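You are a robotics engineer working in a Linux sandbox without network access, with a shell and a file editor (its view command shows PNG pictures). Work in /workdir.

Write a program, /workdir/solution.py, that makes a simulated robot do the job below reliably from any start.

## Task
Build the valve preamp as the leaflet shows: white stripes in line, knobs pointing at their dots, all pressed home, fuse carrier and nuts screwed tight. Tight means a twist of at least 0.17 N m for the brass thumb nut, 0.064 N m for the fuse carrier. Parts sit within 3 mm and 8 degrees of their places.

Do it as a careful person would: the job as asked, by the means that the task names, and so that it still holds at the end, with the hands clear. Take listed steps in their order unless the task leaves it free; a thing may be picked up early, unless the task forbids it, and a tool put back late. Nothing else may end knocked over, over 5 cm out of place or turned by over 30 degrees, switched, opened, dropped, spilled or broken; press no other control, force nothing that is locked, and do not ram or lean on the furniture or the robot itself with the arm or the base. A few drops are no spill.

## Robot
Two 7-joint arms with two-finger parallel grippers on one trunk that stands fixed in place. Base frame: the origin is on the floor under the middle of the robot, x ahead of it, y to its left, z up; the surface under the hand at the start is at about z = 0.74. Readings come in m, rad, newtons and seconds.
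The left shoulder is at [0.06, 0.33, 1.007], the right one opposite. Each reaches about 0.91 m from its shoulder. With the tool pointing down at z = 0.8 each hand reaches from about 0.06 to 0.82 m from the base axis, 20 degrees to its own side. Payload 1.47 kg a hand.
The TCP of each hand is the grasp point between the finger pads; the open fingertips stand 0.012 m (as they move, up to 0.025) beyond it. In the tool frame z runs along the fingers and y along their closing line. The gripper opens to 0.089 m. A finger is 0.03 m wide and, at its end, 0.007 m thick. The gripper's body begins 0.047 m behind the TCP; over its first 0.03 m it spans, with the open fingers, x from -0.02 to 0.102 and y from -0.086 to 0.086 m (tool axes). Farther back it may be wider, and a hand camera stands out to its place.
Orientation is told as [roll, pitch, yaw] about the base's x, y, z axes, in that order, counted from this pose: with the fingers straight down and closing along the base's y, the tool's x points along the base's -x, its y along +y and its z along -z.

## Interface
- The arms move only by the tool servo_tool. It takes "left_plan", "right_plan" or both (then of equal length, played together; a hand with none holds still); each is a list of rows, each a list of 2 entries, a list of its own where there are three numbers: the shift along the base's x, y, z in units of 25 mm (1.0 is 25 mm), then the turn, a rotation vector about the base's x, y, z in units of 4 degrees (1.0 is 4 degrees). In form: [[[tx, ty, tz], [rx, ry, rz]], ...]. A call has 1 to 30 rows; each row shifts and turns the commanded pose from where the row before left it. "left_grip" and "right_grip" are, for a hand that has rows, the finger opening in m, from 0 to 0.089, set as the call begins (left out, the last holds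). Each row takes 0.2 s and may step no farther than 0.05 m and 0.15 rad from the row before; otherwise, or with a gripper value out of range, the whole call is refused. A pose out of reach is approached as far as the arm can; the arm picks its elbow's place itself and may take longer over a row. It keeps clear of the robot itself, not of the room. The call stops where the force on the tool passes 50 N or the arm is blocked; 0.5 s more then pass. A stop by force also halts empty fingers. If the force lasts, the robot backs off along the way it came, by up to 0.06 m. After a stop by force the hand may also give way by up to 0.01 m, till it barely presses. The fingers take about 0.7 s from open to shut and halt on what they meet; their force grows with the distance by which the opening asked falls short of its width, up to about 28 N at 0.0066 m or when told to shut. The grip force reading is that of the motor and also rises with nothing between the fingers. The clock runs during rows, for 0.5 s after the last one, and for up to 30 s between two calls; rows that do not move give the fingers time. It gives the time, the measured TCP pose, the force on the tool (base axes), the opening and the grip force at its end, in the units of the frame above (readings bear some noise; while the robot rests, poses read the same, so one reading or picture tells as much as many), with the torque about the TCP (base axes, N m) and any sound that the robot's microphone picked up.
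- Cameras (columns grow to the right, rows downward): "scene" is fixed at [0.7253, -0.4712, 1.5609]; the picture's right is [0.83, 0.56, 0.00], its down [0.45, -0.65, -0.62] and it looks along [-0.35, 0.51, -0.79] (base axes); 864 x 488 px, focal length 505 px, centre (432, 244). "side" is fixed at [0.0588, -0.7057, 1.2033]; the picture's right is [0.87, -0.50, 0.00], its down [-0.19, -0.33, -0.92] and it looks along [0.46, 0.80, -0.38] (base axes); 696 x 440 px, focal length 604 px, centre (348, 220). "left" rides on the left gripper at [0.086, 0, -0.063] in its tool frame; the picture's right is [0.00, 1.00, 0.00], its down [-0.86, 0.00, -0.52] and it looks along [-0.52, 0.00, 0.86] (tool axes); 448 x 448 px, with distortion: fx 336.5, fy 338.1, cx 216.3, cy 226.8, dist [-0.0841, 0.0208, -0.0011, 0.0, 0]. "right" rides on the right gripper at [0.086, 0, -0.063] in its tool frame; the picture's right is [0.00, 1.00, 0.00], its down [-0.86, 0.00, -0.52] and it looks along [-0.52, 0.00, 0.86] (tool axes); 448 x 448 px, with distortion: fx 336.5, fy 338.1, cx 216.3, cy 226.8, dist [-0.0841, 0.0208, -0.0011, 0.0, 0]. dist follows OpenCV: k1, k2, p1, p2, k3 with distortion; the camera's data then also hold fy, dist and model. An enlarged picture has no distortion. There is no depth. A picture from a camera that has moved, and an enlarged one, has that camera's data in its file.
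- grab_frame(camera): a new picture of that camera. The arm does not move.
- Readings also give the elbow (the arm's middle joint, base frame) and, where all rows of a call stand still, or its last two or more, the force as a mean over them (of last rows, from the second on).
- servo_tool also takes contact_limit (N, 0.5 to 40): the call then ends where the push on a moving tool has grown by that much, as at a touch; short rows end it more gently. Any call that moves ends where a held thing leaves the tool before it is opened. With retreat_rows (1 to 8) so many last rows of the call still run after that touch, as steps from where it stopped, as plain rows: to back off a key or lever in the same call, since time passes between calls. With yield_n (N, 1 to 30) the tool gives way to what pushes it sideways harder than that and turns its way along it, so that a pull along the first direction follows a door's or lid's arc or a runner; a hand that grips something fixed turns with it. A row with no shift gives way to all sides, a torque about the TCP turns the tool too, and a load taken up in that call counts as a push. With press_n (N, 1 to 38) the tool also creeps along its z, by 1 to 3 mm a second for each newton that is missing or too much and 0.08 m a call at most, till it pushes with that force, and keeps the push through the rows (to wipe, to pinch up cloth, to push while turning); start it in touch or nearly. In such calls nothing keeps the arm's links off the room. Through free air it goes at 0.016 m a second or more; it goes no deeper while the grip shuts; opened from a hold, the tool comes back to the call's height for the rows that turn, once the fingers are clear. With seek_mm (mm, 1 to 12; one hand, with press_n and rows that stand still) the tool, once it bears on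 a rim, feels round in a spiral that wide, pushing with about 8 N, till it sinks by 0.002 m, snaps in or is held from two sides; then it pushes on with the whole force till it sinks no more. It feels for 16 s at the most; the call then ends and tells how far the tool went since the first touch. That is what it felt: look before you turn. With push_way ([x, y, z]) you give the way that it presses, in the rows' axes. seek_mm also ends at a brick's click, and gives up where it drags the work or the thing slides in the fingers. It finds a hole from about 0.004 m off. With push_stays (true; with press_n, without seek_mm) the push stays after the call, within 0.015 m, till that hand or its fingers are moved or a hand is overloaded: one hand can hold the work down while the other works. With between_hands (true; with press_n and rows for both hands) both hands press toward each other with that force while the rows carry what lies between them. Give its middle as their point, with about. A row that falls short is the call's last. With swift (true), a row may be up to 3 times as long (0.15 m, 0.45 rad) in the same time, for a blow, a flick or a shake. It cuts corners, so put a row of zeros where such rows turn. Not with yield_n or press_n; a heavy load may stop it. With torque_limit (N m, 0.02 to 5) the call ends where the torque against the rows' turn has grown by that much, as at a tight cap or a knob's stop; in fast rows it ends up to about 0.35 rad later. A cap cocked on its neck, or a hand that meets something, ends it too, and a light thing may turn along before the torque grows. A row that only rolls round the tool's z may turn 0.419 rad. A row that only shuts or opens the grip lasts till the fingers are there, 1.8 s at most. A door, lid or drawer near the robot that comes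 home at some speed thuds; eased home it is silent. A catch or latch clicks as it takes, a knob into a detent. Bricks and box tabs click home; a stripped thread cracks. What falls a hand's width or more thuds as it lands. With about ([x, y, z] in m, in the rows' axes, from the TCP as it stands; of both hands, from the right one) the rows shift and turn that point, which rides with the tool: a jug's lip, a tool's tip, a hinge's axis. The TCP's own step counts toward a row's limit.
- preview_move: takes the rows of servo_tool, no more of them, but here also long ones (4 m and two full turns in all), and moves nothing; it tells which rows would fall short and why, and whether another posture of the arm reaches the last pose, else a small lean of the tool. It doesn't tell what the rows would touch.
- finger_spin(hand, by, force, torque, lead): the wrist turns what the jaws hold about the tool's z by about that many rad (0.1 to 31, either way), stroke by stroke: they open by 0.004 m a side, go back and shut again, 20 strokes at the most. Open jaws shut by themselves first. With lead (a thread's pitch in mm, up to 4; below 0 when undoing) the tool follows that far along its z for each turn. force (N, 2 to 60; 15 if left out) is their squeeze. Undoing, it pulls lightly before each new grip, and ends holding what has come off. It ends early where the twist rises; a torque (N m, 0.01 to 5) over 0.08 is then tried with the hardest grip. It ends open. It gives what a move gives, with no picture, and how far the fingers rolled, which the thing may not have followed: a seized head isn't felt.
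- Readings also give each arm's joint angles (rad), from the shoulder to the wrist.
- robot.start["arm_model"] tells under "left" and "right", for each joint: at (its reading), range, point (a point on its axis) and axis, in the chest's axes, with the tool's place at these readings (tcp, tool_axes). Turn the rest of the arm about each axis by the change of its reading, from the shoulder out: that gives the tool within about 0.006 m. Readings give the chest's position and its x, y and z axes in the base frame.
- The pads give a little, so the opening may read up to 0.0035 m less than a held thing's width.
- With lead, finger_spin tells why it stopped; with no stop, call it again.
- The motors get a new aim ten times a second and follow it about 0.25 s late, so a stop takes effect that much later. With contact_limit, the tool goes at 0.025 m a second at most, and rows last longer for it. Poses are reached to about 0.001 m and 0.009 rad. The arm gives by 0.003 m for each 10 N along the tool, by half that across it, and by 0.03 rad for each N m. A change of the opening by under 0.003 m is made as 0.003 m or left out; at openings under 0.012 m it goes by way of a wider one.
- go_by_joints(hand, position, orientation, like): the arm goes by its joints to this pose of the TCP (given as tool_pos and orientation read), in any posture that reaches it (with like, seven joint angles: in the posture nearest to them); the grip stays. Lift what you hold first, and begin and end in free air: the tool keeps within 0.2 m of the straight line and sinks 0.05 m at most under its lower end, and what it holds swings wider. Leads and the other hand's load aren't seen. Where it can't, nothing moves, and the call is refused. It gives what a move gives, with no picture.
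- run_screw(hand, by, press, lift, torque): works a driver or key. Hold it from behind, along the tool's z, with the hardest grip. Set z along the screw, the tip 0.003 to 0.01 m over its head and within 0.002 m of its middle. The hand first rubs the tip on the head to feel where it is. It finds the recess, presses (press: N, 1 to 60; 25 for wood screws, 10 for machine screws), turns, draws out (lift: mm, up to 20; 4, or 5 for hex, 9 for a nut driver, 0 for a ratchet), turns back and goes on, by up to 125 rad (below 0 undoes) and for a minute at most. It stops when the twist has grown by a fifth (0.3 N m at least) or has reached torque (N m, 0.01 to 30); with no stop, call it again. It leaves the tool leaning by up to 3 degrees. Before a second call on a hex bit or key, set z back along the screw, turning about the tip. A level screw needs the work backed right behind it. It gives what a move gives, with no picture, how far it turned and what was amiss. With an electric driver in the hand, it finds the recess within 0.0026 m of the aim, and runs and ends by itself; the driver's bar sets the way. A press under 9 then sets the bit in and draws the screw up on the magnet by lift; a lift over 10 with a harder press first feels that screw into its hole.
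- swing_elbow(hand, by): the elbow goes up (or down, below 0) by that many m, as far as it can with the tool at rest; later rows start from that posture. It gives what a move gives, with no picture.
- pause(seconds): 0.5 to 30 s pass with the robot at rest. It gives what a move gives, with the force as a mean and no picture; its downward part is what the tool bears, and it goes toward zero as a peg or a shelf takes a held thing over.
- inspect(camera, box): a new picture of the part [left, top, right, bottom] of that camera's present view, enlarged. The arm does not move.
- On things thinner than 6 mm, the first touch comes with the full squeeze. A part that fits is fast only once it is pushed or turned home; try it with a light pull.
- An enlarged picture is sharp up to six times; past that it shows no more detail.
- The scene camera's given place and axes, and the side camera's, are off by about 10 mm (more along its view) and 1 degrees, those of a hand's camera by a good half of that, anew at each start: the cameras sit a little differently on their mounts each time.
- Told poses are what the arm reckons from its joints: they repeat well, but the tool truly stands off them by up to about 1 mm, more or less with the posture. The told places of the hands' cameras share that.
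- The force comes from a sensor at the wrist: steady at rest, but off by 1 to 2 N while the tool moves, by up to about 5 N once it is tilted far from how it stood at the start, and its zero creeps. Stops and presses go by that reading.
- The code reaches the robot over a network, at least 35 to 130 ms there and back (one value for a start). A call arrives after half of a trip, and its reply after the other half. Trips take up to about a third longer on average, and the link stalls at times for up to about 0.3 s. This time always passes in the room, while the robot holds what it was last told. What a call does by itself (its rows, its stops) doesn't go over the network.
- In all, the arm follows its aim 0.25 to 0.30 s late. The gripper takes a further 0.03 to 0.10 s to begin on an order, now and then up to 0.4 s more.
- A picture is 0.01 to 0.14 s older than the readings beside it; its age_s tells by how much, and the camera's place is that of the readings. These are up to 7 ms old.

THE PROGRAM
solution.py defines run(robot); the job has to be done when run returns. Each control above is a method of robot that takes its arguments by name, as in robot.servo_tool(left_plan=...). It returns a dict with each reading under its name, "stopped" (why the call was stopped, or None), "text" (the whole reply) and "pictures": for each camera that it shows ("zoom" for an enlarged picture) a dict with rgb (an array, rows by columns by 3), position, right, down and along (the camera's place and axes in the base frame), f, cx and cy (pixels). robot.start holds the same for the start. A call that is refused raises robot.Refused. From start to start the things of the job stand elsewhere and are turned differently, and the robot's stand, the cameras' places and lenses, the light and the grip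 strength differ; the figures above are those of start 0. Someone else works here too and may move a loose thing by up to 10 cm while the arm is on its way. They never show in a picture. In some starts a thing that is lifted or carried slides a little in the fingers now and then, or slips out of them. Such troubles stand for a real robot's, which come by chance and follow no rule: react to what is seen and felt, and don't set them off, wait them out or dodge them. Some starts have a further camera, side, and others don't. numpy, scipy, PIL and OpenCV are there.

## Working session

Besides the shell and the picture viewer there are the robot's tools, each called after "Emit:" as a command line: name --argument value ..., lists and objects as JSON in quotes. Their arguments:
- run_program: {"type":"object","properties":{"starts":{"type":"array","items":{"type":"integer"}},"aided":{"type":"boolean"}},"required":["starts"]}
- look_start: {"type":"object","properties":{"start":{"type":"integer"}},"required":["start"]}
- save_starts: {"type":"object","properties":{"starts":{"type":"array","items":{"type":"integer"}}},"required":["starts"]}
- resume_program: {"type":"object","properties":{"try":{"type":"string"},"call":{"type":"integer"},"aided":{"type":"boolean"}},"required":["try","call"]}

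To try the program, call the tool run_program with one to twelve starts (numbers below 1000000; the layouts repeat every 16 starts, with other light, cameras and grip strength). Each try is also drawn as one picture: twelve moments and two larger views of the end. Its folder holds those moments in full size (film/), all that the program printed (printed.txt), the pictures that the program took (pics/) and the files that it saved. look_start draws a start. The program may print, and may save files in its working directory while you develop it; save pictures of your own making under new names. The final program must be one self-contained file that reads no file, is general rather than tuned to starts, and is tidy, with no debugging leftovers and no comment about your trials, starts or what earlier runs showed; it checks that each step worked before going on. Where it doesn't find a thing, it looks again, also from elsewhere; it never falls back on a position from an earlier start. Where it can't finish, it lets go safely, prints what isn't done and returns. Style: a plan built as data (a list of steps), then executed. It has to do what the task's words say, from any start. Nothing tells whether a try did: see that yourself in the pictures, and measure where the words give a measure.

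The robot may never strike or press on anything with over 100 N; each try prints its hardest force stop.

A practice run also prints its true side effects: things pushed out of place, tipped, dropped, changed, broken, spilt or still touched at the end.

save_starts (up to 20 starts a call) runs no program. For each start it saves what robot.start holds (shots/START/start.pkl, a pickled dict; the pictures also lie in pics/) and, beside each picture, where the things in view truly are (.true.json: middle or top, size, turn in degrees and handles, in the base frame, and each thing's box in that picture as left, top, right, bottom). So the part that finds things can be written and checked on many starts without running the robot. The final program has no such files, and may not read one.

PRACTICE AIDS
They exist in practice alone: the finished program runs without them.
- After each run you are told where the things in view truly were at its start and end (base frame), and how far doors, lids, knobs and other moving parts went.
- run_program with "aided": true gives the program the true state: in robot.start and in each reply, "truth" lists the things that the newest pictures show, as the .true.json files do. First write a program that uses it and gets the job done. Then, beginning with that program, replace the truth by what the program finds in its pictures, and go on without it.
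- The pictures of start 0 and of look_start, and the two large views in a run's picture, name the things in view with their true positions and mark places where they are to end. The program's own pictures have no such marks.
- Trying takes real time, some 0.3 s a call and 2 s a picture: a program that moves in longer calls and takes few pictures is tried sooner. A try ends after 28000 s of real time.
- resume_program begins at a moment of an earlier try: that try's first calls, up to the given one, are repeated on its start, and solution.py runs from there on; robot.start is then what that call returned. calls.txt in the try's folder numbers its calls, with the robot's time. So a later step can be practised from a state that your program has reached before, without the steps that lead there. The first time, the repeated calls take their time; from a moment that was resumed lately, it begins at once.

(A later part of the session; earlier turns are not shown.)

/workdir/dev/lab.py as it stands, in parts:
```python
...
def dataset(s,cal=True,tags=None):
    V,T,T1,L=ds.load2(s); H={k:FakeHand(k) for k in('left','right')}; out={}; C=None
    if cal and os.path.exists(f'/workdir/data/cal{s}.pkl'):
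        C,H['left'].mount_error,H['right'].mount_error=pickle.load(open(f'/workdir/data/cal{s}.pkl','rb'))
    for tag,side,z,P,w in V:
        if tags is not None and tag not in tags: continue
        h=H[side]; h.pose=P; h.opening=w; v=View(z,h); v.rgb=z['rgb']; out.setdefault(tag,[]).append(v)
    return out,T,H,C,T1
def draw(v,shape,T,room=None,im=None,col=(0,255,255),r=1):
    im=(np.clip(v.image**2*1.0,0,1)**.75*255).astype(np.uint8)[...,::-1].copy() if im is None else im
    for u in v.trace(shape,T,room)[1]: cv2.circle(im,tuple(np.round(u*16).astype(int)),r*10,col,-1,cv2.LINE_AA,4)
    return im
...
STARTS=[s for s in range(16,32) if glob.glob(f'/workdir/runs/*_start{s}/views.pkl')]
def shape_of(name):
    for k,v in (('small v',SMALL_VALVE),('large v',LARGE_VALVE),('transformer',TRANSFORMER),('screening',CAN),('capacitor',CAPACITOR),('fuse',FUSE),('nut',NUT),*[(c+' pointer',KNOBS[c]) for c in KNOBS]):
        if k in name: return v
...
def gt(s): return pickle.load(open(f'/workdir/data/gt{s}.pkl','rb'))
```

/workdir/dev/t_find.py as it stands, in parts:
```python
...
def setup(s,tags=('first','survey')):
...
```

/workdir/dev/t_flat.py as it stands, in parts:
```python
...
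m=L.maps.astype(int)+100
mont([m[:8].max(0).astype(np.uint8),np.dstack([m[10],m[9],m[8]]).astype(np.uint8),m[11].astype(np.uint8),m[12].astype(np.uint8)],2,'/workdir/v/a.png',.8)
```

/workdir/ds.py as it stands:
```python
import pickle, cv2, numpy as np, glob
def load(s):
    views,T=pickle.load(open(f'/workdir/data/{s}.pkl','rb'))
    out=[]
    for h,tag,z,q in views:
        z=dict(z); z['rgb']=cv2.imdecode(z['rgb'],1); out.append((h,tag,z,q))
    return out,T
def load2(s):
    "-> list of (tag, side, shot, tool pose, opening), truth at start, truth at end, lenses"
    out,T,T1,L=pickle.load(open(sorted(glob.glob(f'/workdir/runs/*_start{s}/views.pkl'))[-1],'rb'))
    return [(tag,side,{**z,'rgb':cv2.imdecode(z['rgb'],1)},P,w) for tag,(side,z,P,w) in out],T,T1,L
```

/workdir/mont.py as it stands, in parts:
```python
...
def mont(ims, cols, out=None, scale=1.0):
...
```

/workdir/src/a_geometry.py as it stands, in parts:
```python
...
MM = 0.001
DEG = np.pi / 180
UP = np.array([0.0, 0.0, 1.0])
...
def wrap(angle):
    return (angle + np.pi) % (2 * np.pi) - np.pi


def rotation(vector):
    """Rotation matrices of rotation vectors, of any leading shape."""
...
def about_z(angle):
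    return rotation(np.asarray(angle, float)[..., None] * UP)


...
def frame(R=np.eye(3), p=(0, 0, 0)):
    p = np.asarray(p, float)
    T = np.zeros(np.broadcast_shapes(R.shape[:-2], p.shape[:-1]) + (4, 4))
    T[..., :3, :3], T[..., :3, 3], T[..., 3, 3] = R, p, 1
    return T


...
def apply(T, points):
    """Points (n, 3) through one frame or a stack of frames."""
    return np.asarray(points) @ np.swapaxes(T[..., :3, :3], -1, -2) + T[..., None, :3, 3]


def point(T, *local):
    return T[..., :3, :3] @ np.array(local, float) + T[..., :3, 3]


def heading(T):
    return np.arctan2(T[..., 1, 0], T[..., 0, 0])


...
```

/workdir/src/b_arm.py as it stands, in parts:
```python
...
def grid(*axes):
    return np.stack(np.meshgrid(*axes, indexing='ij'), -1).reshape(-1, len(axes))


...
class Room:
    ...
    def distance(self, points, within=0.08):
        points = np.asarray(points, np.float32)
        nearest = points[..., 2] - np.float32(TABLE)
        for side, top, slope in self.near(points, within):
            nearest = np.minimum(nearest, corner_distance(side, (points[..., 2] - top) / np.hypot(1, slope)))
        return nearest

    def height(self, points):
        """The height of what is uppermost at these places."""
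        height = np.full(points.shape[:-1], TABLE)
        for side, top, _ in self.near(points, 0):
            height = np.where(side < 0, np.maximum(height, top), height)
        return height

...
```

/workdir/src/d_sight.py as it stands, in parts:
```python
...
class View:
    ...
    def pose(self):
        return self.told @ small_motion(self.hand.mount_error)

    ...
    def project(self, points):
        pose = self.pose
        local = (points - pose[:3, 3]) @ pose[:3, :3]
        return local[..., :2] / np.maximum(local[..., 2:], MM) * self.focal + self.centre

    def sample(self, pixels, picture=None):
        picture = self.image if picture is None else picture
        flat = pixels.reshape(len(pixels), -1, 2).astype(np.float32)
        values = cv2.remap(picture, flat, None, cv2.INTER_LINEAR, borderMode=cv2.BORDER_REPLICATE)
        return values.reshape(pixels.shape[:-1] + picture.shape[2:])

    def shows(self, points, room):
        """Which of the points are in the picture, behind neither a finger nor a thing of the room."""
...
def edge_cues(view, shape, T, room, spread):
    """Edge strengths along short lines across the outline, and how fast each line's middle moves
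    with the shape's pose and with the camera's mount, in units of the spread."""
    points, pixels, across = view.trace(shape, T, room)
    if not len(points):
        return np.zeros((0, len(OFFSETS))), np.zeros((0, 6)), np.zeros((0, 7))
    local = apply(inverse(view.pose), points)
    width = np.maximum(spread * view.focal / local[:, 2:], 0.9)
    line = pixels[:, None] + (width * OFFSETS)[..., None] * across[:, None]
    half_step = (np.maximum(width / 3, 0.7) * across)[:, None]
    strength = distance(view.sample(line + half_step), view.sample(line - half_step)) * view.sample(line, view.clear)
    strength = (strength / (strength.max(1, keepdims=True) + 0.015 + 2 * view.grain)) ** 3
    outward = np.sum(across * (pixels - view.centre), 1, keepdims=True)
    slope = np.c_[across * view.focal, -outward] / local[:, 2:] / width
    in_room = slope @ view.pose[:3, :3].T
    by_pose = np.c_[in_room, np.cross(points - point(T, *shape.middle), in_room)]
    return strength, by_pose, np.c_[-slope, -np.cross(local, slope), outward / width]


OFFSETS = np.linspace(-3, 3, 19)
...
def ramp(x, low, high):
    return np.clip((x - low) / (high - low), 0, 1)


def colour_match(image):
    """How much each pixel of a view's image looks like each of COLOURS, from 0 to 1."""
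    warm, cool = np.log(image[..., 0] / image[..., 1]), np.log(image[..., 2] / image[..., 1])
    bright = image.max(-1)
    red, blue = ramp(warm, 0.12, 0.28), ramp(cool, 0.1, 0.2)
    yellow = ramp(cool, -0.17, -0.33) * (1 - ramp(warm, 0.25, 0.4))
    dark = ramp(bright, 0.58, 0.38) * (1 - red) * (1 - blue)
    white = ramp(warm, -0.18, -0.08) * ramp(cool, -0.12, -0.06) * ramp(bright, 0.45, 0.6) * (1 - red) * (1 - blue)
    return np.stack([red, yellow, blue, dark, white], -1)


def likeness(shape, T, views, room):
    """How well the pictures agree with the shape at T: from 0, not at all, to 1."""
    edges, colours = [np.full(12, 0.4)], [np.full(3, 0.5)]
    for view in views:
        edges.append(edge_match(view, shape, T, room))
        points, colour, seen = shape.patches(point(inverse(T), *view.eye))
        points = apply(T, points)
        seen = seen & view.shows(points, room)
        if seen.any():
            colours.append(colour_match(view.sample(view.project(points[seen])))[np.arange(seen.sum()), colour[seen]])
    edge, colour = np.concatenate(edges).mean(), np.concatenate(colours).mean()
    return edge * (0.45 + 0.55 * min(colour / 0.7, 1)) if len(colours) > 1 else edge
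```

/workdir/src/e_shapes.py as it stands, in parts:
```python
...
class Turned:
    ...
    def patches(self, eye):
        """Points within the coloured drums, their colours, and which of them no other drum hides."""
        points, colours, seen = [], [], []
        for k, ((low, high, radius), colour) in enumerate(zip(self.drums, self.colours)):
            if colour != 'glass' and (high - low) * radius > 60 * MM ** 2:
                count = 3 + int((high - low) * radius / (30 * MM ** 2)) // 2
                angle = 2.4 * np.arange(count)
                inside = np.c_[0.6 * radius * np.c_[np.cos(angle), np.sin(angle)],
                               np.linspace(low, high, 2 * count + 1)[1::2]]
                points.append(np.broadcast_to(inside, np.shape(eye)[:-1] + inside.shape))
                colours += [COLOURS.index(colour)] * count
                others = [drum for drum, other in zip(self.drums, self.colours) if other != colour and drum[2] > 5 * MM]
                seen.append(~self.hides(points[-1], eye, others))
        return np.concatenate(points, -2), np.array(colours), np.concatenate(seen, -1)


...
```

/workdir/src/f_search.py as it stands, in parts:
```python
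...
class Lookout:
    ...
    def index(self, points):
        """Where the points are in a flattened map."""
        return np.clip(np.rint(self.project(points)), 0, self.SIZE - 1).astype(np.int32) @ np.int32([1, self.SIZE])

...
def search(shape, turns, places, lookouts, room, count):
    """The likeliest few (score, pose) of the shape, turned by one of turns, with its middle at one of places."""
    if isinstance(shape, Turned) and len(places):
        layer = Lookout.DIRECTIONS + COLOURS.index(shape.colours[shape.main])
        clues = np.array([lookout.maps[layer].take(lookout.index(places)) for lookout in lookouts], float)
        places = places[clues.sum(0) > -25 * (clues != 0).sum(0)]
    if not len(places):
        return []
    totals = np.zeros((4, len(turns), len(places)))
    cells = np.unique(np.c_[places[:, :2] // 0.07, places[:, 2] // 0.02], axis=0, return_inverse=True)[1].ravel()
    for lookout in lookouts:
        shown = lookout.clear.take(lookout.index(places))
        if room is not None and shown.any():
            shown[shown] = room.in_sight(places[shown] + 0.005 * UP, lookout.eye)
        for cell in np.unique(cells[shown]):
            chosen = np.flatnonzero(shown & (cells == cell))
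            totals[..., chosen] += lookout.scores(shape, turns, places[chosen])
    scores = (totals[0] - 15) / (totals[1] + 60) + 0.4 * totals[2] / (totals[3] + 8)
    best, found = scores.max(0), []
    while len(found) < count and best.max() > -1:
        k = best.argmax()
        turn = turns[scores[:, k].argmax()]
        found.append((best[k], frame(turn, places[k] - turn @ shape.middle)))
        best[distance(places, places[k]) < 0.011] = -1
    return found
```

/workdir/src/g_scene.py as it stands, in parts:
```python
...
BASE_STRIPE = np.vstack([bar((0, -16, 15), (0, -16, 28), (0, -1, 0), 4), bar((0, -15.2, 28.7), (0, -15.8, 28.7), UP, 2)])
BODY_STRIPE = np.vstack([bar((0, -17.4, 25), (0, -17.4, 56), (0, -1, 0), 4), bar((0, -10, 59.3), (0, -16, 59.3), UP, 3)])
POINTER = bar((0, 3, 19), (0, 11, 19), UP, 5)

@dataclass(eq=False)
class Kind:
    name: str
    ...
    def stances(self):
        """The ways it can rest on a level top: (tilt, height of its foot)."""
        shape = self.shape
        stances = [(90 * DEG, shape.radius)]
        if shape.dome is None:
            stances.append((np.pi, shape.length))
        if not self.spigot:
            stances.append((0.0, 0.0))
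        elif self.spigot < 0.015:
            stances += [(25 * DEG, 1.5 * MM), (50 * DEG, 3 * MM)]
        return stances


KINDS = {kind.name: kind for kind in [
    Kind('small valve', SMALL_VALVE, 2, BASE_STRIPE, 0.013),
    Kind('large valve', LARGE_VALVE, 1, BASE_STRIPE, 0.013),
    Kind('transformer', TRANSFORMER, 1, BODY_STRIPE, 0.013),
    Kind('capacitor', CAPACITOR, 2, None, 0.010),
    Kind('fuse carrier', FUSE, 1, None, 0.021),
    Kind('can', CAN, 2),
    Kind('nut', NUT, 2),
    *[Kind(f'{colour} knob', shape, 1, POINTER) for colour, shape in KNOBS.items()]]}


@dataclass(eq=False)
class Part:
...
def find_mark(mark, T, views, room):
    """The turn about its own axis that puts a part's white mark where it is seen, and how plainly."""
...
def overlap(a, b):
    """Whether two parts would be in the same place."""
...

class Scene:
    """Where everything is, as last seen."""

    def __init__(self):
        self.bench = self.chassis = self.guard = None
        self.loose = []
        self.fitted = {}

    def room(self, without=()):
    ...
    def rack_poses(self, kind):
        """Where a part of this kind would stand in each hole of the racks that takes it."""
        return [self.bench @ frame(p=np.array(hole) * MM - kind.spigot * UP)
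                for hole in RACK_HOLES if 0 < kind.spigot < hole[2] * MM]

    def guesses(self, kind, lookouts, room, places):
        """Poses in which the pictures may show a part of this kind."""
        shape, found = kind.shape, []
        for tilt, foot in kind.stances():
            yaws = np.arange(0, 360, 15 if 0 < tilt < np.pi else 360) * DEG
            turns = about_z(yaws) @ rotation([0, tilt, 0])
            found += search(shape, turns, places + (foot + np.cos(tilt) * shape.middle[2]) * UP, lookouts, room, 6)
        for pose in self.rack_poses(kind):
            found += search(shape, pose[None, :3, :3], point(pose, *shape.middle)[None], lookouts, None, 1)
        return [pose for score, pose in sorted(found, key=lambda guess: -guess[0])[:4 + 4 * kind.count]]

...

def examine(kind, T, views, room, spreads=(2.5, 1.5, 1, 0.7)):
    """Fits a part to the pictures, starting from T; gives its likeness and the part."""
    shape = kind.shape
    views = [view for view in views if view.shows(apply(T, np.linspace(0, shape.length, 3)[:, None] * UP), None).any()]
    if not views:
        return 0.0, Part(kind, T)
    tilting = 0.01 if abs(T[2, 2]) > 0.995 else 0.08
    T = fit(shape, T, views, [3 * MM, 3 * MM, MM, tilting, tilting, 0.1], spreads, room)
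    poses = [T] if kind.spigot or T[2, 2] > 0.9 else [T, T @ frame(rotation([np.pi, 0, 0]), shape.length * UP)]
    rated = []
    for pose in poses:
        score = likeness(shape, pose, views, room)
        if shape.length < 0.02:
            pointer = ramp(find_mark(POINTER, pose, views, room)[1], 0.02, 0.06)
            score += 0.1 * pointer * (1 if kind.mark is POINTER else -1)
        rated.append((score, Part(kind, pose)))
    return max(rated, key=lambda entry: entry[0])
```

```bash
cd /workdir; python3 - <<'E'
p='/workdir/src/g_scene.py'; s=open(p).read()
a=s.index("    def guesses"); b=s.index("def examine")
s=s[:a]+'''    def guesses(self, kind, lookouts, room):
        """Poses in which the pictures may show a part of this kind."""
        places = apply(self.bench, grid(np.arange(-0.54, 0.54, 0.0035), np.arange(-0.27, 0.42, 0.0035), [0]))
        places[:, 2] = self.room(self.loose).height(places)
        places = places[(places[:, 2] < MAT + 0.068) & (room.height(places) == places[:, 2])]
        shape, found = kind.shape, []
        for tilt, foot in kind.stances():
            yaws = np.arange(0, 360, 15 if 0 < tilt < np.pi else 360) * DEG
            turns = about_z(yaws) @ rotation([0, tilt, 0])
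            found += search(shape, turns, places + (foot + np.cos(tilt) * shape.middle[2]) * UP, lookouts, room, 5)
        found.sort(key=lambda guess: -guess[0])
        return self.rack_poses(kind) + [pose for score, pose in found[:3 + 3 * kind.count]]

    def find_parts(self, lookouts):
        """Finds anew all the parts that aren't fitted yet, the plainest kinds first."""
        self.loose, self.rated = [], []
        views = [view for lookout in lookouts for view in lookout.views]
        for kind in KINDS.values():
            wanted = kind.count - sum(part.kind is kind for part in self.fitted.values())
            room = self.room()
            rated = [examine(kind, pose, views, room) for pose in (self.guesses(kind, lookouts, room) if wanted else [])]
            self.rated += rated
            for score, part in sorted(rated, key=lambda entry: -entry[0]):
                if wanted and score > 0.44 and not any(overlap(part, other) for other in self.loose):
                    wanted -= 1
                    self.loose.append(part)


'''+s[b:]
a=s.index("KINDS = "); b=s.index("@dataclass(eq=False)\nclass Part")
s=s[:a]+'''KINDS = {kind.name: kind for kind in [
    Kind('capacitor', CAPACITOR, 2, None, 0.010),
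    Kind('transformer', TRANSFORMER, 1, BODY_STRIPE, 0.013),
    *[Kind(f'{colour} knob', shape, 1, POINTER) for colour, shape in KNOBS.items()],
    Kind('nut', NUT, 2),
    Kind('large valve', LARGE_VALVE, 1, BASE_STRIPE, 0.013),
    Kind('can', CAN, 2),
    Kind('small valve', SMALL_VALVE, 2, BASE_STRIPE, 0.013),
    Kind('fuse carrier', FUSE, 1, None, 0.021)]}


'''+s[b:]
open(p,'w').write(s)
p='/workdir/src/f_search.py'; s=open(p).read()
s=s.replace("places[k]) < 0.011]","places[k]) < 0.02]")
open(p,'w').write(s)
E
cd dev; export OMP_NUM_THREADS=1 OPENBLAS_NUM_THREADS=1; (python3 t_find.py 16 17 19 20 21 22 >/tmp/a 2>&1 & python3 -m cProfile -o /tmp/prof t_find.py 23 24 25 26 27 28 >/tmp/b 2>&1; wait); grep -v bench /tmp/a /tmp/b -h; python3 -c "
import pstats; pstats.Stats('/tmp/prof').sort_stats('cumtime').print_stats(24)" | grep -E 'src|method' | cut -c1-130
```

```text
   val 72/35 val 74/35 val 71/13 tra 75/25 cap 87/47 can 67/34 nut 85/32 cap 90/47 can 72/34 nut 86/32 car 69/40 kno 97/38 kno 97/60 kno 94/0 [] 36s
   val 72/39 val 75/39 val 75/41 tra 72/7 cap 86/52 can 69/41 nut 90/28 cap 88/52 MISS can10 nut 92/28 car 66/57 kno 96/35 kno 97/53 kno 93/0 [('FALSE', 'can', array([0.57, 0.05, 0.82]), '0.45')] 35s
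   val 62/34 val 71/34 val 69/35 tra 71/7 cap 87/19 can 68/45 nut 87/26 cap 87/19 can 66/45 nut 88/26 car 67/36 kno 96/37 kno 81/51 kno 94/0 [] 35s
   val 75/33 val 72/33 val 74/46 tra 69/7 cap 83/56 can 65/42 nut 88/28 cap 84/56 can 60/42 nut 91/28 car 70/52 kno 97/31 kno 97/58 kno 93/0 [] 39s
   val 69/12 val 71/12 val 65/15 tra 69/7 cap 85/44 can 65/45 nut 88/33 cap 87/44 can 66/45 nut 89/33 car 64/64 kno 96/33 kno 95/54 kno 94/0 [] 33s
   val 62/43 val 66/43 val 67/42 tra 62/8 cap 85/49 MISS can7 nut 84/41 cap 85/49 can 61/38 nut 89/41 car 74/56 kno 97/37 kno 96/49 kno 95/0 [] 31s
   val 75/13 val 69/13 val 75/21 tra 72/9 cap 86/38 can 70/46 nut 75/30 cap 86/38 can 66/46 nut 67/30 car 70/56 kno 79/31 kno 93/44 kno 95/0 [] 39s
   val 46/20 !1.3mm 7deg val 69/20 val 67/47 tra 68/11 cap 85/48 can 53/38 nut 87/36 cap 86/48 can 52/38 nut 88/36 car 62/43 kno 94/32 kno 96/58 kno 92/0 [] 44s
   val 69/15 val 69/15 val 73/15 tra 81/9 cap 86/35 can 66/52 nut 91/27 cap 89/35 can 71/52 nut 91/27 car 72/39 kno 96/37 kno 97/35 kno 96/0 [] 43s
   val 69/43 val 69/43 val 72/16 tra 74/9 cap 88/32 can 68/41 nut 89/29 cap 89/32 can 67/41 nut 91/29 car 81/53 kno 97/29 kno 98/50 kno 94/0 [] 43s
   val 71/30 val 71/30 val 73/37 tra 70/8 cap 86/59 can 65/51 nut 79/27 cap 88/59 can 71/51 nut 83/27 car 66/39 kno 96/35 kno 96/55 kno 93/0 [] 42s
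   val 67/18 val 68/18 val 67/42 tra 70/9 cap 83/52 can 62/42 nut 82/28 cap 85/52 MISS can10 nut 90/28 car 66/63 kno 94/29 kno 95/56 kno 93/0 [('FALSE', 'can', array([0.51, 0.12, 0.82]), '0.45')] 34s
    378/1    0.003    0.000  280.950  280.950 {built-in method builtins.exec}
        6    0.005    0.001  245.106   40.851 /workdir/src/g_scene.py:146(find_parts)
      198    7.749    0.039  203.686    1.029 /workdir/src/f_search.py:66(search)
       60    0.176    0.003  186.717    3.112 /workdir/src/g_scene.py:133(guesses)
    56692   29.600    0.001  139.461    0.002 /workdir/src/f_search.py:46(scores)
    31443    1.966    0.000   66.786    0.002 /workdir/src/b_arm.py:144(in_sight)
    31443    8.001    0.000   62.996    0.002 /workdir/src/b_arm.py:126(distance)
      618    0.140    0.000   58.193    0.094 /workdir/src/g_scene.py:161(examine)
    76615    8.341    0.000   52.862    0.001 /workdir/src/e_shapes.py:68(outline)
   233837   30.752    0.000   46.371    0.000 /workdir/src/b_arm.py:114(near)
      626    1.526    0.002   38.764    0.062 /workdir/src/d_sight.py:91(fit)
    19144    2.138    0.000   35.957    0.002 /workdir/src/d_sight.py:68(edge_cues)
   145043   12.940    0.000   32.616    0.000 /workdir/src/e_shapes.py:56(hides)
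    24512    1.001    0.000   32.033    0.001 /workdir/src/d_sight.py:58(trace)
  3494193   27.401    0.000   27.401    0.000 {method 'reduce' of 'numpy.ufunc' objects}
   400486   26.271    0.000   26.271    0.000 /workdir/src/b_arm.py:163(corner_distance)
    55546    0.579    0.000   23.387    0.000 /workdir/src/d_sight.py:49(shows)
  2044280   20.052    0.000   20.052    0.000 {method 'take' of 'numpy.ndarray' objects}
    59327    2.989    0.000   14.924    0.000 /workdir/src/e_shapes.py:88(patches)
  2177489    1.186    0.000   14.660    0.000 {method 'sum' of 'numpy.ndarray' objects}
      766    0.164    0.000   13.956    0.018 /workdir/src/d_sight.py:156(likeness)
```

```bash
cd /workdir/dev; cat > t_dbg.py <<'E'
from t_find import *
ims=[]
def crops(sh,P,vs,room,n=4):
    c=point(P,*sh.middle); out=[]
    for v in vs:
        if v.shows(c[None],None)[0]:
            u=v.project(c).astype(int); im=draw(v,sh,P,room); im=cv2.copyMakeBorder(im,90,90,90,90,0)[u[1]:u[1]+180,u[0]:u[0]+180]; out.append(cv2.resize(im,(270,270)))
    return (out+[np.zeros((270,270,3),np.uint8)]*n)[:n]
for s,k in((17,10),(22,7),(28,10)):
    sc,L,V,T=setup(s); P=gt(s)[k]; room=sc.room(); c=point(P,*CAN.middle); print(c,room.height(c[None]),T[k]['tilt'],[l.maps[12].take(l.index(c)) for l in L],examine(KINDS['can'],P,V['survey'],room)[0])
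    ims+=crops(CAN,P,V['survey'],room)
for s in(21,28,17):
    sc,L,V,T=setup(s); room=sc.room(); k=KINDS['fuse carrier']; vs=V['first']+V['survey']; G=gt(s)
    sc.loose=[Part([q for q in KINDS.values() if q.shape is shape_of(T[j]['name'])][0],G[j]) for j in G if j!=12]; room=sc.room()
    r=sorted([examine(k,p,vs,room) for p in sc.guesses(k,L,room)],key=lambda e:-e[0]); r=[e for e in r if distance(e[1].pose[:3,3],G[12][:3,3])>.03][0]
    print(r[0],r[1].pose[:3,2:].T); ims+=crops(FUSE,r[1].pose,vs,room)
mont(ims,4,'/workdir/v/a.png')
E
python3 t_dbg.py | grep -v bench
```

```text
[0.4  0.49 0.77] [0.75] 90 [np.int8(0), np.int8(0), np.int8(100), np.int8(100), np.int8(100), np.int8(0), np.int8(0), np.int8(0), np.int8(0)] 0.6656131876713276
[0.3  0.41 0.77] [0.75] 90 [np.int8(0), np.int8(0), np.int8(100), np.int8(96), np.int8(100), np.int8(0), np.int8(0), np.int8(0), np.int8(0), np.int8(0)] 0.4309429074013306
[0.64 0.27 0.77] [0.75] 90 [np.int8(100), np.int8(100), np.int8(100), np.int8(100), np.int8(100), np.int8(100), np.int8(0), np.int8(0), np.int8(0), np.int8(0)] 0.6190550517405773
0.6441142932865783 [[-0.98 -0.03 -0.17]
 [ 0.48 -0.03  0.77]]
0.6355295462264773 [[-1.   -0.   -0.07]
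 [ 0.38 -0.04  0.76]]
0.5746431475657077 [[-0.11 -0.99 -0.03]
 [ 0.71  0.23  0.82]]
```

View /workdir/v/a.png

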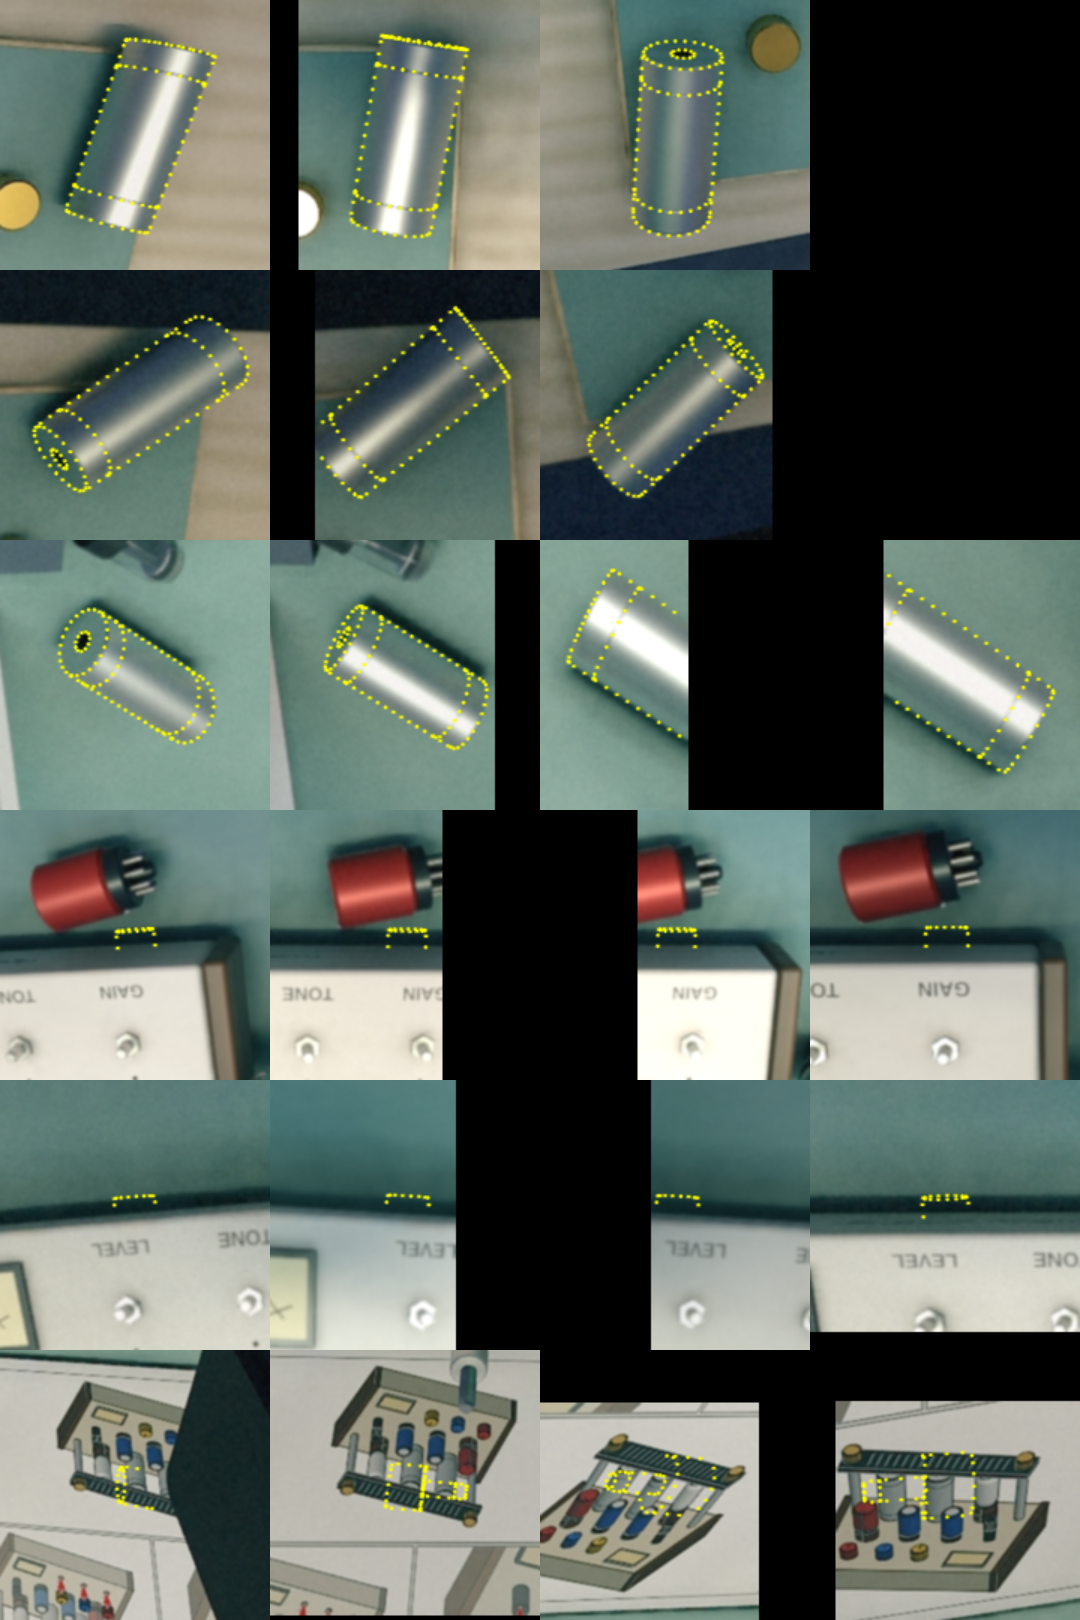

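```bash
cd /workdir; python3 - <<'E'
p='/workdir/src/g_scene.py'; s=open(p).read()
a=s.index("        places = apply(self.bench, grid("); b=s.index("    def find_parts")
s=s[:a]+'''        places = grid(np.arange(-0.54, 0.54, 0.0035), np.arange(-0.27, 0.42, 0.0035), [0])
        places = apply(self.bench, places[(np.abs(places[:, 0]) > 0.212) | (places[:, 1] < 0.16)])
        places[:, 2] = self.room(self.loose).height(places)
        places = places[(places[:, 2] < MAT + 0.068) & (room.height(places) == places[:, 2])]
        shape, guesses = kind.shape, self.rack_poses(kind)
        on_chassis = places[:, 2] > MAT + 0.04
        for region, count in ((places[~on_chassis], 3 + 3 * kind.count), (places[on_chassis], 2)):
            found = []
            for tilt, foot in kind.stances():
                turns = about_z(np.arange(0, 360, 15 if 0 < tilt < np.pi else 360) * DEG) @ rotation([0, tilt, 0])
                middles = region + (foot + np.cos(tilt) * shape.middle[2]) * UP
                found += search(shape, turns, middles, lookouts, room, count)
            found.sort(key=lambda guess: -guess[0])
            guesses += [pose for score, pose in found if not sunk(kind, pose, room, 0.1)][:count]
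        return guesses

'''+s[b:]
s=s.replace('''class Scene:''','''def sunk(kind, T, room, share):
    """Whether the part's axis would come nearer to the room's things than this share of its radius."""
    drums = kind.shape.drums[1:] if kind.spigot and T[2, 2] > 0.95 else kind.shape.drums
    low, high, radius = drums[drums[:, 1] - drums[:, 0] > 5 * MM].T
    axis = np.linspace(low, high, 5)[1:4, :, None] * T[:3, 2] + T[:3, 3]
    return np.any(room.distance(axis) < share * np.minimum(radius, (high - low) / 4))


class Scene:''')
s=s.replace('''    poses = [T] if kind.spigot''','''    if sunk(kind, T, room, 0.4):
        return 0.0, Part(kind, T)
    poses = [T] if kind.spigot''')
open(p,'w').write(s)
p='/workdir/src/e_shapes.py'; s=open(p).read()
s=s.replace("np.c_[0.6 * radius *","np.c_[0.45 * radius *")
open(p,'w').write(s)
p='/workdir/src/d_sight.py'; s=open(p).read()
s=s.replace("ramp(warm, -0.18, -0.08) * ramp(cool, -0.12, -0.06) * ramp(bright, 0.45, 0.6)","ramp(warm, -0.19, -0.09) * ramp(cool, -0.11, -0.05) * ramp(bright, 0.4, 0.55)")
s=s.replace("min(colour / 0.7, 1)","min(colour / 0.6, 1)")
open(p,'w').write(s)
E
cd dev; export OMP_NUM_THREADS=1 OPENBLAS_NUM_THREADS=1; (python3 t_find.py 16 17 19 20 21 22 >/tmp/a 2>&1 & python3 t_find.py 23 24 25 26 27 28 >/tmp/b 2>&1; wait); grep -v bench /tmp/a /tmp/b -h
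```

```text
   val 72/37 val 74/37 val 71/17 tra 75/31 cap 87/47 can 67/38 nut 87/17 cap 90/47 can 72/38 nut 89/17 car 69/46 kno 97/41 kno 97/60 kno 94/0 [] 32s
   MISS val2 val 75/40 val 75/46 tra 72/17 cap 86/48 can 70/43 nut 90/0 cap 88/48 can 68/43 nut 92/0 car 66/51 kno 96/37 kno 97/54 kno 93/0 [] 25s
   val 63/36 val 71/36 val 73/31 tra 71/23 cap 87/40 can 68/49 nut 87/0 cap 87/40 can 66/49 nut 90/0 car 67/28 kno 96/38 kno 86/51 kno 94/25 [] 26s
   val 75/47 val 72/47 val 74/30 tra 69/7 cap 83/56 can 66/38 nut 88/0 cap 84/56 can 70/38 nut 91/0 car 70/48 kno 97/30 kno 97/58 kno 93/0 [] 34s
   val 69/22 val 71/22 val 71/26 tra 69/20 cap 85/44 can 65/51 nut 88/27 cap 87/44 can 66/51 nut 89/27 car 64/16 kno 96/34 kno 95/48 kno 94/0 [] 30s
   val 62/45 val 66/45 val 67/37 tra 62/26 cap 85/49 can 53/32 nut 87/42 cap 85/49 can 63/32 nut 89/42 car 79/43 kno 97/40 kno 96/50 kno 95/29 [] 29s
   val 75/39 val 69/39 val 75/26 tra 72/18 cap 86/37 can 60/46 !2.7mm 4deg nut 81/23 cap 86/37 can 66/46 nut 70/23 car 74/39 kno 79/34 kno 93/46 kno 95/0 [] 30s
   val 46/30 !1.3mm 7deg val 68/30 val 67/28 tra 68/19 cap 85/49 can 57/40 nut 87/33 cap 86/49 can 58/40 nut 88/33 car 62/32 kno 94/40 kno 96/59 kno 92/30 [] 25s
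   val 69/32 val 68/32 val 73/30 tra 81/20 cap 86/35 MISS can7 nut 91/22 cap 89/35 can 71/50 nut 91/22 car 72/44 kno 96/39 kno 97/39 kno 96/0 [('FALSE', 'can', array([ 0.64, -0.38,  0.79]), '0.54')] 27s
   val 69/47 MISS val3 val 72/41 tra 74/9 cap 88/39 can 69/35 nut 89/26 cap 89/39 can 69/35 nut 91/26 car 81/42 kno 97/31 kno 98/53 kno 94/25 [('FALSE', 'small valve', array([ 0.56, -0.41,  0.78]), '0.48')] 29s
   val 71/45 val 71/45 val 73/24 tra 70/21 cap 86/59 can 66/54 nut 84/0 cap 88/59 can 71/54 nut 87/0 car 66/36 kno 96/39 kno 96/57 kno 93/0 [] 33s
   val 67/38 val 68/38 val 67/43 tra 70/9 cap 83/52 can 62/53 nut 87/0 cap 85/52 can 55/53 !4.2mm 6deg nut 90/0 car 66/28 kno 94/32 kno 95/56 kno 93/0 [] 32s
```

```bash
cd /workdir; python3 - <<'E'
p='/workdir/src/g_scene.py'; s=open(p).read()
s=s.replace("if not sunk(kind, pose, room, 0.1)][:count]","if not sunk(shape.drums[[shape.main]], pose, room, 0.1)][:count]")
a=s.index("def sunk("); b=s.index("class Scene")
s=s[:a]+'''def sunk(drums, T, room, share):
    """Whether the drums' axis would come nearer to the room's things than this share of their radius."""
    low, high, radius = drums[drums[:, 1] - drums[:, 0] > 5 * MM].T
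    axis = np.linspace(low, high, 5)[1:4, :, None] * T[:3, 2] + T[:3, 3]
    return np.any(room.distance(axis) < share * np.minimum(radius, (high - low) / 4))


'''+s[b:]
s=s.replace("if sunk(kind, T, room, 0.4):","if sunk(shape.drums[1:] if kind.spigot and T[2, 2] > 0.95 else shape.drums, T, room, 0.2):")
s=s.replace("stances += [(25 * DEG, 1.5 * MM), (50 * DEG, 3 * MM)]","stances += [(25 * DEG, 1.5 * MM), (50 * DEG, 3 * MM), (100 * DEG, shape.radius + 9 * MM)]")
s=s.replace("spreads=(2.5, 1.5, 1, 0.7)","spreads=(3, 2, 1.5, 1, 0.7)")
open(p,'w').write(s)
E
cd dev; cat > t_dbg.py <<'E'
from t_find import *
for s,k in((25,7),(28,10),(23,7)):
    sc,L,V,T=setup(s); G=gt(s); P=G[k]; kind=KINDS['can']; vs=V['first']+V['survey']
    sc.loose=[Part([q for q in KINDS.values() if q.shape is shape_of(T[j]['name'])][0],G[j]) for j in G if j not in(7,10,2,3,12)]; room=sc.room()
    c=point(P,*CAN.middle); print(c,examine(kind,P,vs,room)[0],sunk(CAN.drums,P,room,.2))
    print([ (round(a,3),(point(Q,*CAN.middle)-c)*1e3) for a,Q in search(CAN,about_z(np.arange(0,360,15)*DEG)@rotation([0,np.pi/2,0]),c+grid(*[np.arange(-.03,.03,.0035)]*2,[0]),L,room,3)], search(CAN,P[None,:3,:3],c[None],L,room,1)[0][0])
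    for Q in sc.guesses(kind,L,room): print('   ',(point(Q,*CAN.middle)-c)*1e3,Q[:3,2],'%.2f'%search(CAN,Q[None,:3,:3],point(Q,*CAN.middle)[None],L,room,1)[0][0],'%.2f'%examine(kind,Q,vs,room)[0])
E
python3 t_dbg.py | grep -v bench
```

```text
[0.43 0.07 0.77] 0.6596351216959951 False
[(np.float64(0.122), array([ 5., -2.,  0.])), (np.float64(-0.074), array([-12.5, -12.5,   0. ])), (np.float64(-0.095), array([15.5, 15.5,  0. ]))] 0.18221553659631792
    [146.42 197.83  -0.23] [ 0.97 -0.26  0.  ] 0.25 0.68
    [ 4.8  -1.64 -0.23] [0.71 0.71 0.  ] 0.11 0.50
    [ 165.14 -443.35   17.57] [1. 0. 0.] 0.06 0.54
    [ 144.32 -435.82   17.57] [-1. -0.  0.] -0.04 0.45
    [ 112.75 -438.52   17.57] [1. 0. 0.] -0.06 0.49
    [  81.17 -441.22   17.57] [-1. -0.  0.] -0.05 0.45
    [488.24 147.14  -0.23] [0. 1. 0.] -0.05 0.27
    [15.83 19.09 22.32] [-0.  0. -1.] -0.06 0.31
    [15.83 19.09 22.32] [0. 0. 1.] -0.06 0.31
    [82.76 34.9  49.78] [1. 0. 0.] 0.00 0.32
    [205.48  42.28  72.33] [0. 0. 1.] -0.03 0.35
[0.64 0.27 0.77] 0.6310859018483566 False
[(np.float64(0.027), array([-2. ,  1.5,  0. ])), (np.float64(-0.124), array([ 8.5, 19. ,  0. ])), (np.float64(-0.161), array([15.5, -9. ,  0. ]))] 0.10764639037433156
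    [-136.73   79.07    0.03] [-0.87  0.5   0.  ] 0.11 0.63
    [-3.24  2.92  0.03] [-0.5  -0.87  0.  ] 0.04 0.55
    [-160.08 -652.59   17.26] [1. 0. 0.] -0.01 0.53
    [-338.06 -734.23  -12.  ] [ 0. -1.  0.] -0.05 0.31
    [-333.01  123.32  -12.  ] [1. 0. 0.] -0.11 0.36
    [-125.06 -655.87   17.26] [1. 0. 0.] -0.03 0.41
    [-167.06 -656.14   39.81] [0. 0. 1.] -0.05 0.38
    [-354.94 -832.33   10.55] [-0.  0. -1.] -0.03 0.35
    [-358.55 -814.86  -12.  ] [0. 1. 0.] -0.07 0.25
    [-224.75 -390.5    49.93] [0. 1. 0.] 0.01 0.42
    [-250.62 -173.66   49.93] [1. 0. 0.] 0.02 0.30
[0.6  0.47 0.77] 0.7010390985449739 False
[(np.float64(0.092), array([1.5, 5. , 0. ])), (np.float64(-0.043), array([ -9. , -19.5,   0. ])), (np.float64(-0.072), array([-19.5,  26. ,   0. ]))] 0.1899529964747356
    [-38.29 -53.23   0.58] [0.87 0.5  0.  ] 0.20 0.66
    [-0.29  6.59  0.58] [1. 0. 0.] 0.10 0.67
    [  -8.41 -697.01   18.33] [-1. -0.  0.] 0.04 0.46
    [  82.4  -255.23    0.58] [1. 0. 0.] 0.02 0.31
    [ -60.88 -700.95   18.33] [1. 0. 0.] 0.01 0.46
    [  85.67 -227.2     0.58] [1. 0. 0.] -0.02 0.27
    [-17.41 -39.06  23.13] [0. 0. 1.] -0.01 0.38
    [ -32.91 -697.21   18.33] [-1. -0.  0.] 0.00 0.41
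    [-17.41 -39.06  23.13] [-0.  0. -1.] -0.01 0.38
    [ -80.51 -445.6    50.72] [0. 1. 0.] 0.05 0.39
    [  22.79 -241.73   50.72] [ 0. -1.  0.] 0.06 0.41
```

```bash
cd /workdir; python3 - <<'E'
p='/workdir/src/g_scene.py'; s=open(p).read()
s=s.replace("places[:, 2] = self.room(self.loose).height(places)","places[:, 2] = self.room(self.loose + ['guard']).height(places)")
s=s.replace('''            guesses += [pose for score, pose in found if not sunk(shape.drums[[shape.main]], pose, room, 0.1)][:count]
''','''            for pose in [pose for score, pose in found if not sunk(shape.drums[[shape.main]], pose, room, 0.1)][:count]:
                turns = about_z(np.arange(-12, 13, 3) * DEG) @ pose[:3, :3]
                middles = point(pose, *shape.middle) + grid(*[np.linspace(-6, 6, 9) * MM] * 2, [0])
                guesses += [pose for score, pose in search(shape, turns, middles, lookouts, room, 1)]
''')
s=s.replace("spreads=(3, 2, 1.5, 1, 0.7)","spreads=(2, 1.4, 1, 0.7)")
open(p,'w').write(s)
p='/workdir/src/d_sight.py'; s=open(p).read()
old=s[s.index("    line = pixels[:, None] + (width * OFFSETS)"):s.index("    strength = (strength / (")]
new='''    line = pixels[:, None] + (width * (OFFSETS[:, None] + [-1 / 9, 0, 1 / 9]).ravel())[..., None] * across[:, None]
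    half_step = (np.maximum(width / 12, 0.7) * across)[:, None]
    strength = distance(view.sample(line + half_step), view.sample(line - half_step)) * view.sample(line, view.clear)
    strength = strength.reshape(len(points), -1, 3).max(2)
'''
s=s.replace(old,new)
open(p,'w').write(s)
E
cd dev; export OMP_NUM_THREADS=1 OPENBLAS_NUM_THREADS=1; (python3 t_find.py 16 17 19 20 21 22 >/tmp/a 2>&1 & python3 t_find.py 23 24 25 26 27 28 >/tmp/b 2>&1; wait); grep -v bench /tmp/a /tmp/b -h
```

```text
   val 72/34 val 74/34 val 71/15 tra 75/30 cap 87/44 can 67/38 nut 87/16 cap 90/44 can 71/38 nut 89/16 car 69/36 kno 97/42 kno 96/60 kno 94/0 [] 36s
   val 71/40 val 75/40 val 75/24 tra 73/8 cap 86/45 can 70/43 nut 91/21 cap 88/45 can 68/43 nut 92/21 car 66/52 kno 96/36 kno 97/54 kno 94/0 [] 31s
   val 63/39 val 71/39 val 73/35 tra 71/7 cap 87/38 can 68/35 nut 88/0 cap 87/38 can 66/35 nut 90/0 car 67/30 kno 97/39 kno 83/51 kno 94/26 [] 37s
   val 75/37 val 72/37 val 74/26 tra 70/7 cap 83/51 can 66/38 nut 88/0 cap 84/51 can 70/38 nut 91/0 car 70/27 kno 97/29 kno 98/57 kno 94/0 [] 41s
   val 68/22 val 71/22 val 71/24 tra 69/7 cap 85/44 can 65/35 nut 88/34 cap 87/44 can 66/35 nut 90/34 car 64/17 kno 97/36 kno 95/49 kno 93/0 [] 28s
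   val 62/28 val 66/28 val 67/37 tra 62/26 cap 85/47 can 53/31 nut 86/42 cap 85/47 can 63/31 nut 89/42 car 79/38 kno 98/39 kno 97/48 kno 94/30 [] 32s
   val 75/34 val 70/34 val 75/26 tra 72/8 cap 86/33 can 70/41 nut 80/39 cap 86/33 can 66/41 nut 71/39 car 74/39 kno 79/38 kno 93/45 kno 96/0 [] 31s
   val 58/37 !3.9mm 6deg val 69/37 val 67/29 tra 68/18 cap 86/50 can 58/30 nut 87/37 cap 86/50 can 58/30 nut 89/37 car 62/33 kno 95/34 kno 95/59 kno 93/27 [] 39s
   val 69/31 val 68/31 !2.1mm 2deg val 73/28 tra 82/9 cap 86/9 can 65/35 nut 90/24 cap 89/9 can 71/35 nut 91/24 car 72/60 kno 96/44 kno 97/45 kno 96/0 [] 36s
   val 69/42 val 70/42 val 72/42 tra 74/10 cap 88/11 can 69/35 nut 90/40 cap 89/11 can 69/35 nut 91/40 car 80/29 kno 97/30 kno 98/53 kno 97/25 [] 36s
   val 71/25 val 71/25 val 73/23 tra 71/22 cap 86/63 can 65/34 nut 84/0 cap 88/63 can 71/34 nut 88/0 car 66/39 kno 97/37 kno 96/57 kno 93/0 [] 36s
   val 67/21 val 68/21 val 67/42 tra 70/9 cap 83/56 can 62/39 nut 87/0 cap 85/56 can 63/39 nut 90/0 car 66/25 kno 93/32 kno 95/56 kno 94/0 [] 31s
```

```bash
cd /workdir/dev; cat > t_mark.py <<'E'
from lab import *
for s in STARTS:
    if s==18: continue
    V,T,H,C,_=dataset(s); G=gt(s); o=[]
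    for k,P in G.items():
        kind=[q for q in KINDS.values() if q.shape is shape_of(T[k]['name'])][0]
        if kind.mark is None: continue
        r=[]
        for vs in(V.get(k,[]),V['survey']):
            if not vs: continue
            a,e=find_mark(kind.mark,P,vs,None); Q=P@frame(about_z(a))
            r.append('%d(%d)'%((wrap(heading(Q)-T[k]['yaw']*DEG) if T[k]['tilt']<30 else a)/DEG,e*1000))
        o.append(T[k]['name'].split()[-1][:3]+('' if T[k]['tilt']<3 else '_' if T[k]['tilt']>30 else '/')+' '+'|'.join(r))
    print(s,*o)
E
python3 t_mark.py
```

```text
16 val 1(84)|1(44) val 1(91)|0(89) val 0(72)|0(63) tra_ 178(52)|176(32) kno 2(162)|-2(158) kno 0(163)|-2(154) kno 1(162)|0(139)
17 val_ 184(78)|186(46) val 1(81)|1(96) val 1(84)|1(66) tra_ 170(40)|168(21) kno 1(160)|0(141) kno 0(163)|0(152) kno 0(158)|0(130)
19 val_ 284(19)|74(16) val 0(87)|-1(83) val 0(83)|0(49) tra_ 10(8)|172(2) kno 0(161)|0(157) kno -1(150)|0(81) kno 0(161)|-1(143)
20 val 0(58)|0(57) val 0(87)|0(79) val 0(39)|0(54) tra_ 256(12)|182(2) kno 0(160)|0(162) kno 0(162)|0(165) kno 0(162)|1(146)
21 val/ 0(87)|0(95) val 2(80)|0(82) val 3(76)|1(45) tra_ 284(17)|344(1) kno 7(123)|-4(160) kno -11(90)|0(156) kno 6(134)|-1(135)
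22 val 0(73)|0(34) val 0(66)|0(62) val 2(47)|0(36) tra_ 180(70)|0(2) kno -1(161)|0(152) kno -1(153)|2(137) kno -3(157)|0(156)
23 val 0(76)|0(69) val/ 0(94)|0(113) val 2(90)|0(48) tra_ 160(52)|160(6) kno_ 296(120)|0(0) kno -1(163)|0(156) kno 1(162)|1(142)
24 val_ 198(71)|196(51) val_ 196(58)|192(27) val 3(44)|1(40) tra_ 138(24)|182(3) kno 0(161)|0(168) kno 0(163)|0(166) kno 0(160)|-1(140)
25 val_ 280(16)|74(69) val_ 194(94)|196(83) val 1(78)|1(51) tra_ 162(34)|164(33) kno 0(163)|1(161) kno 0(163)|0(162) kno 1(163)|1(141)
26 val_ 198(72)|198(73) val_ 186(59)|184(23) val 0(70)|0(49) tra_ 180(55)|176(24) kno -1(162)|-1(166) kno 0(163)|0(169) kno 1(161)|1(150)
27 val 1(88)|0(45) val_ 284(28)|88(15) val 1(87)|0(53) tra_ 170(23)|84(17) kno 0(160)|0(167) kno 0(160)|0(150) kno 0(162)|1(128)
28 val 2(79)|0(50) val_ 202(83)|198(40) val 2(57)|0(34) tra_ 126(28)|132(12) kno 0(161)|-1(145) kno -2(158)|1(159) kno 1(162)|-1(131)
```

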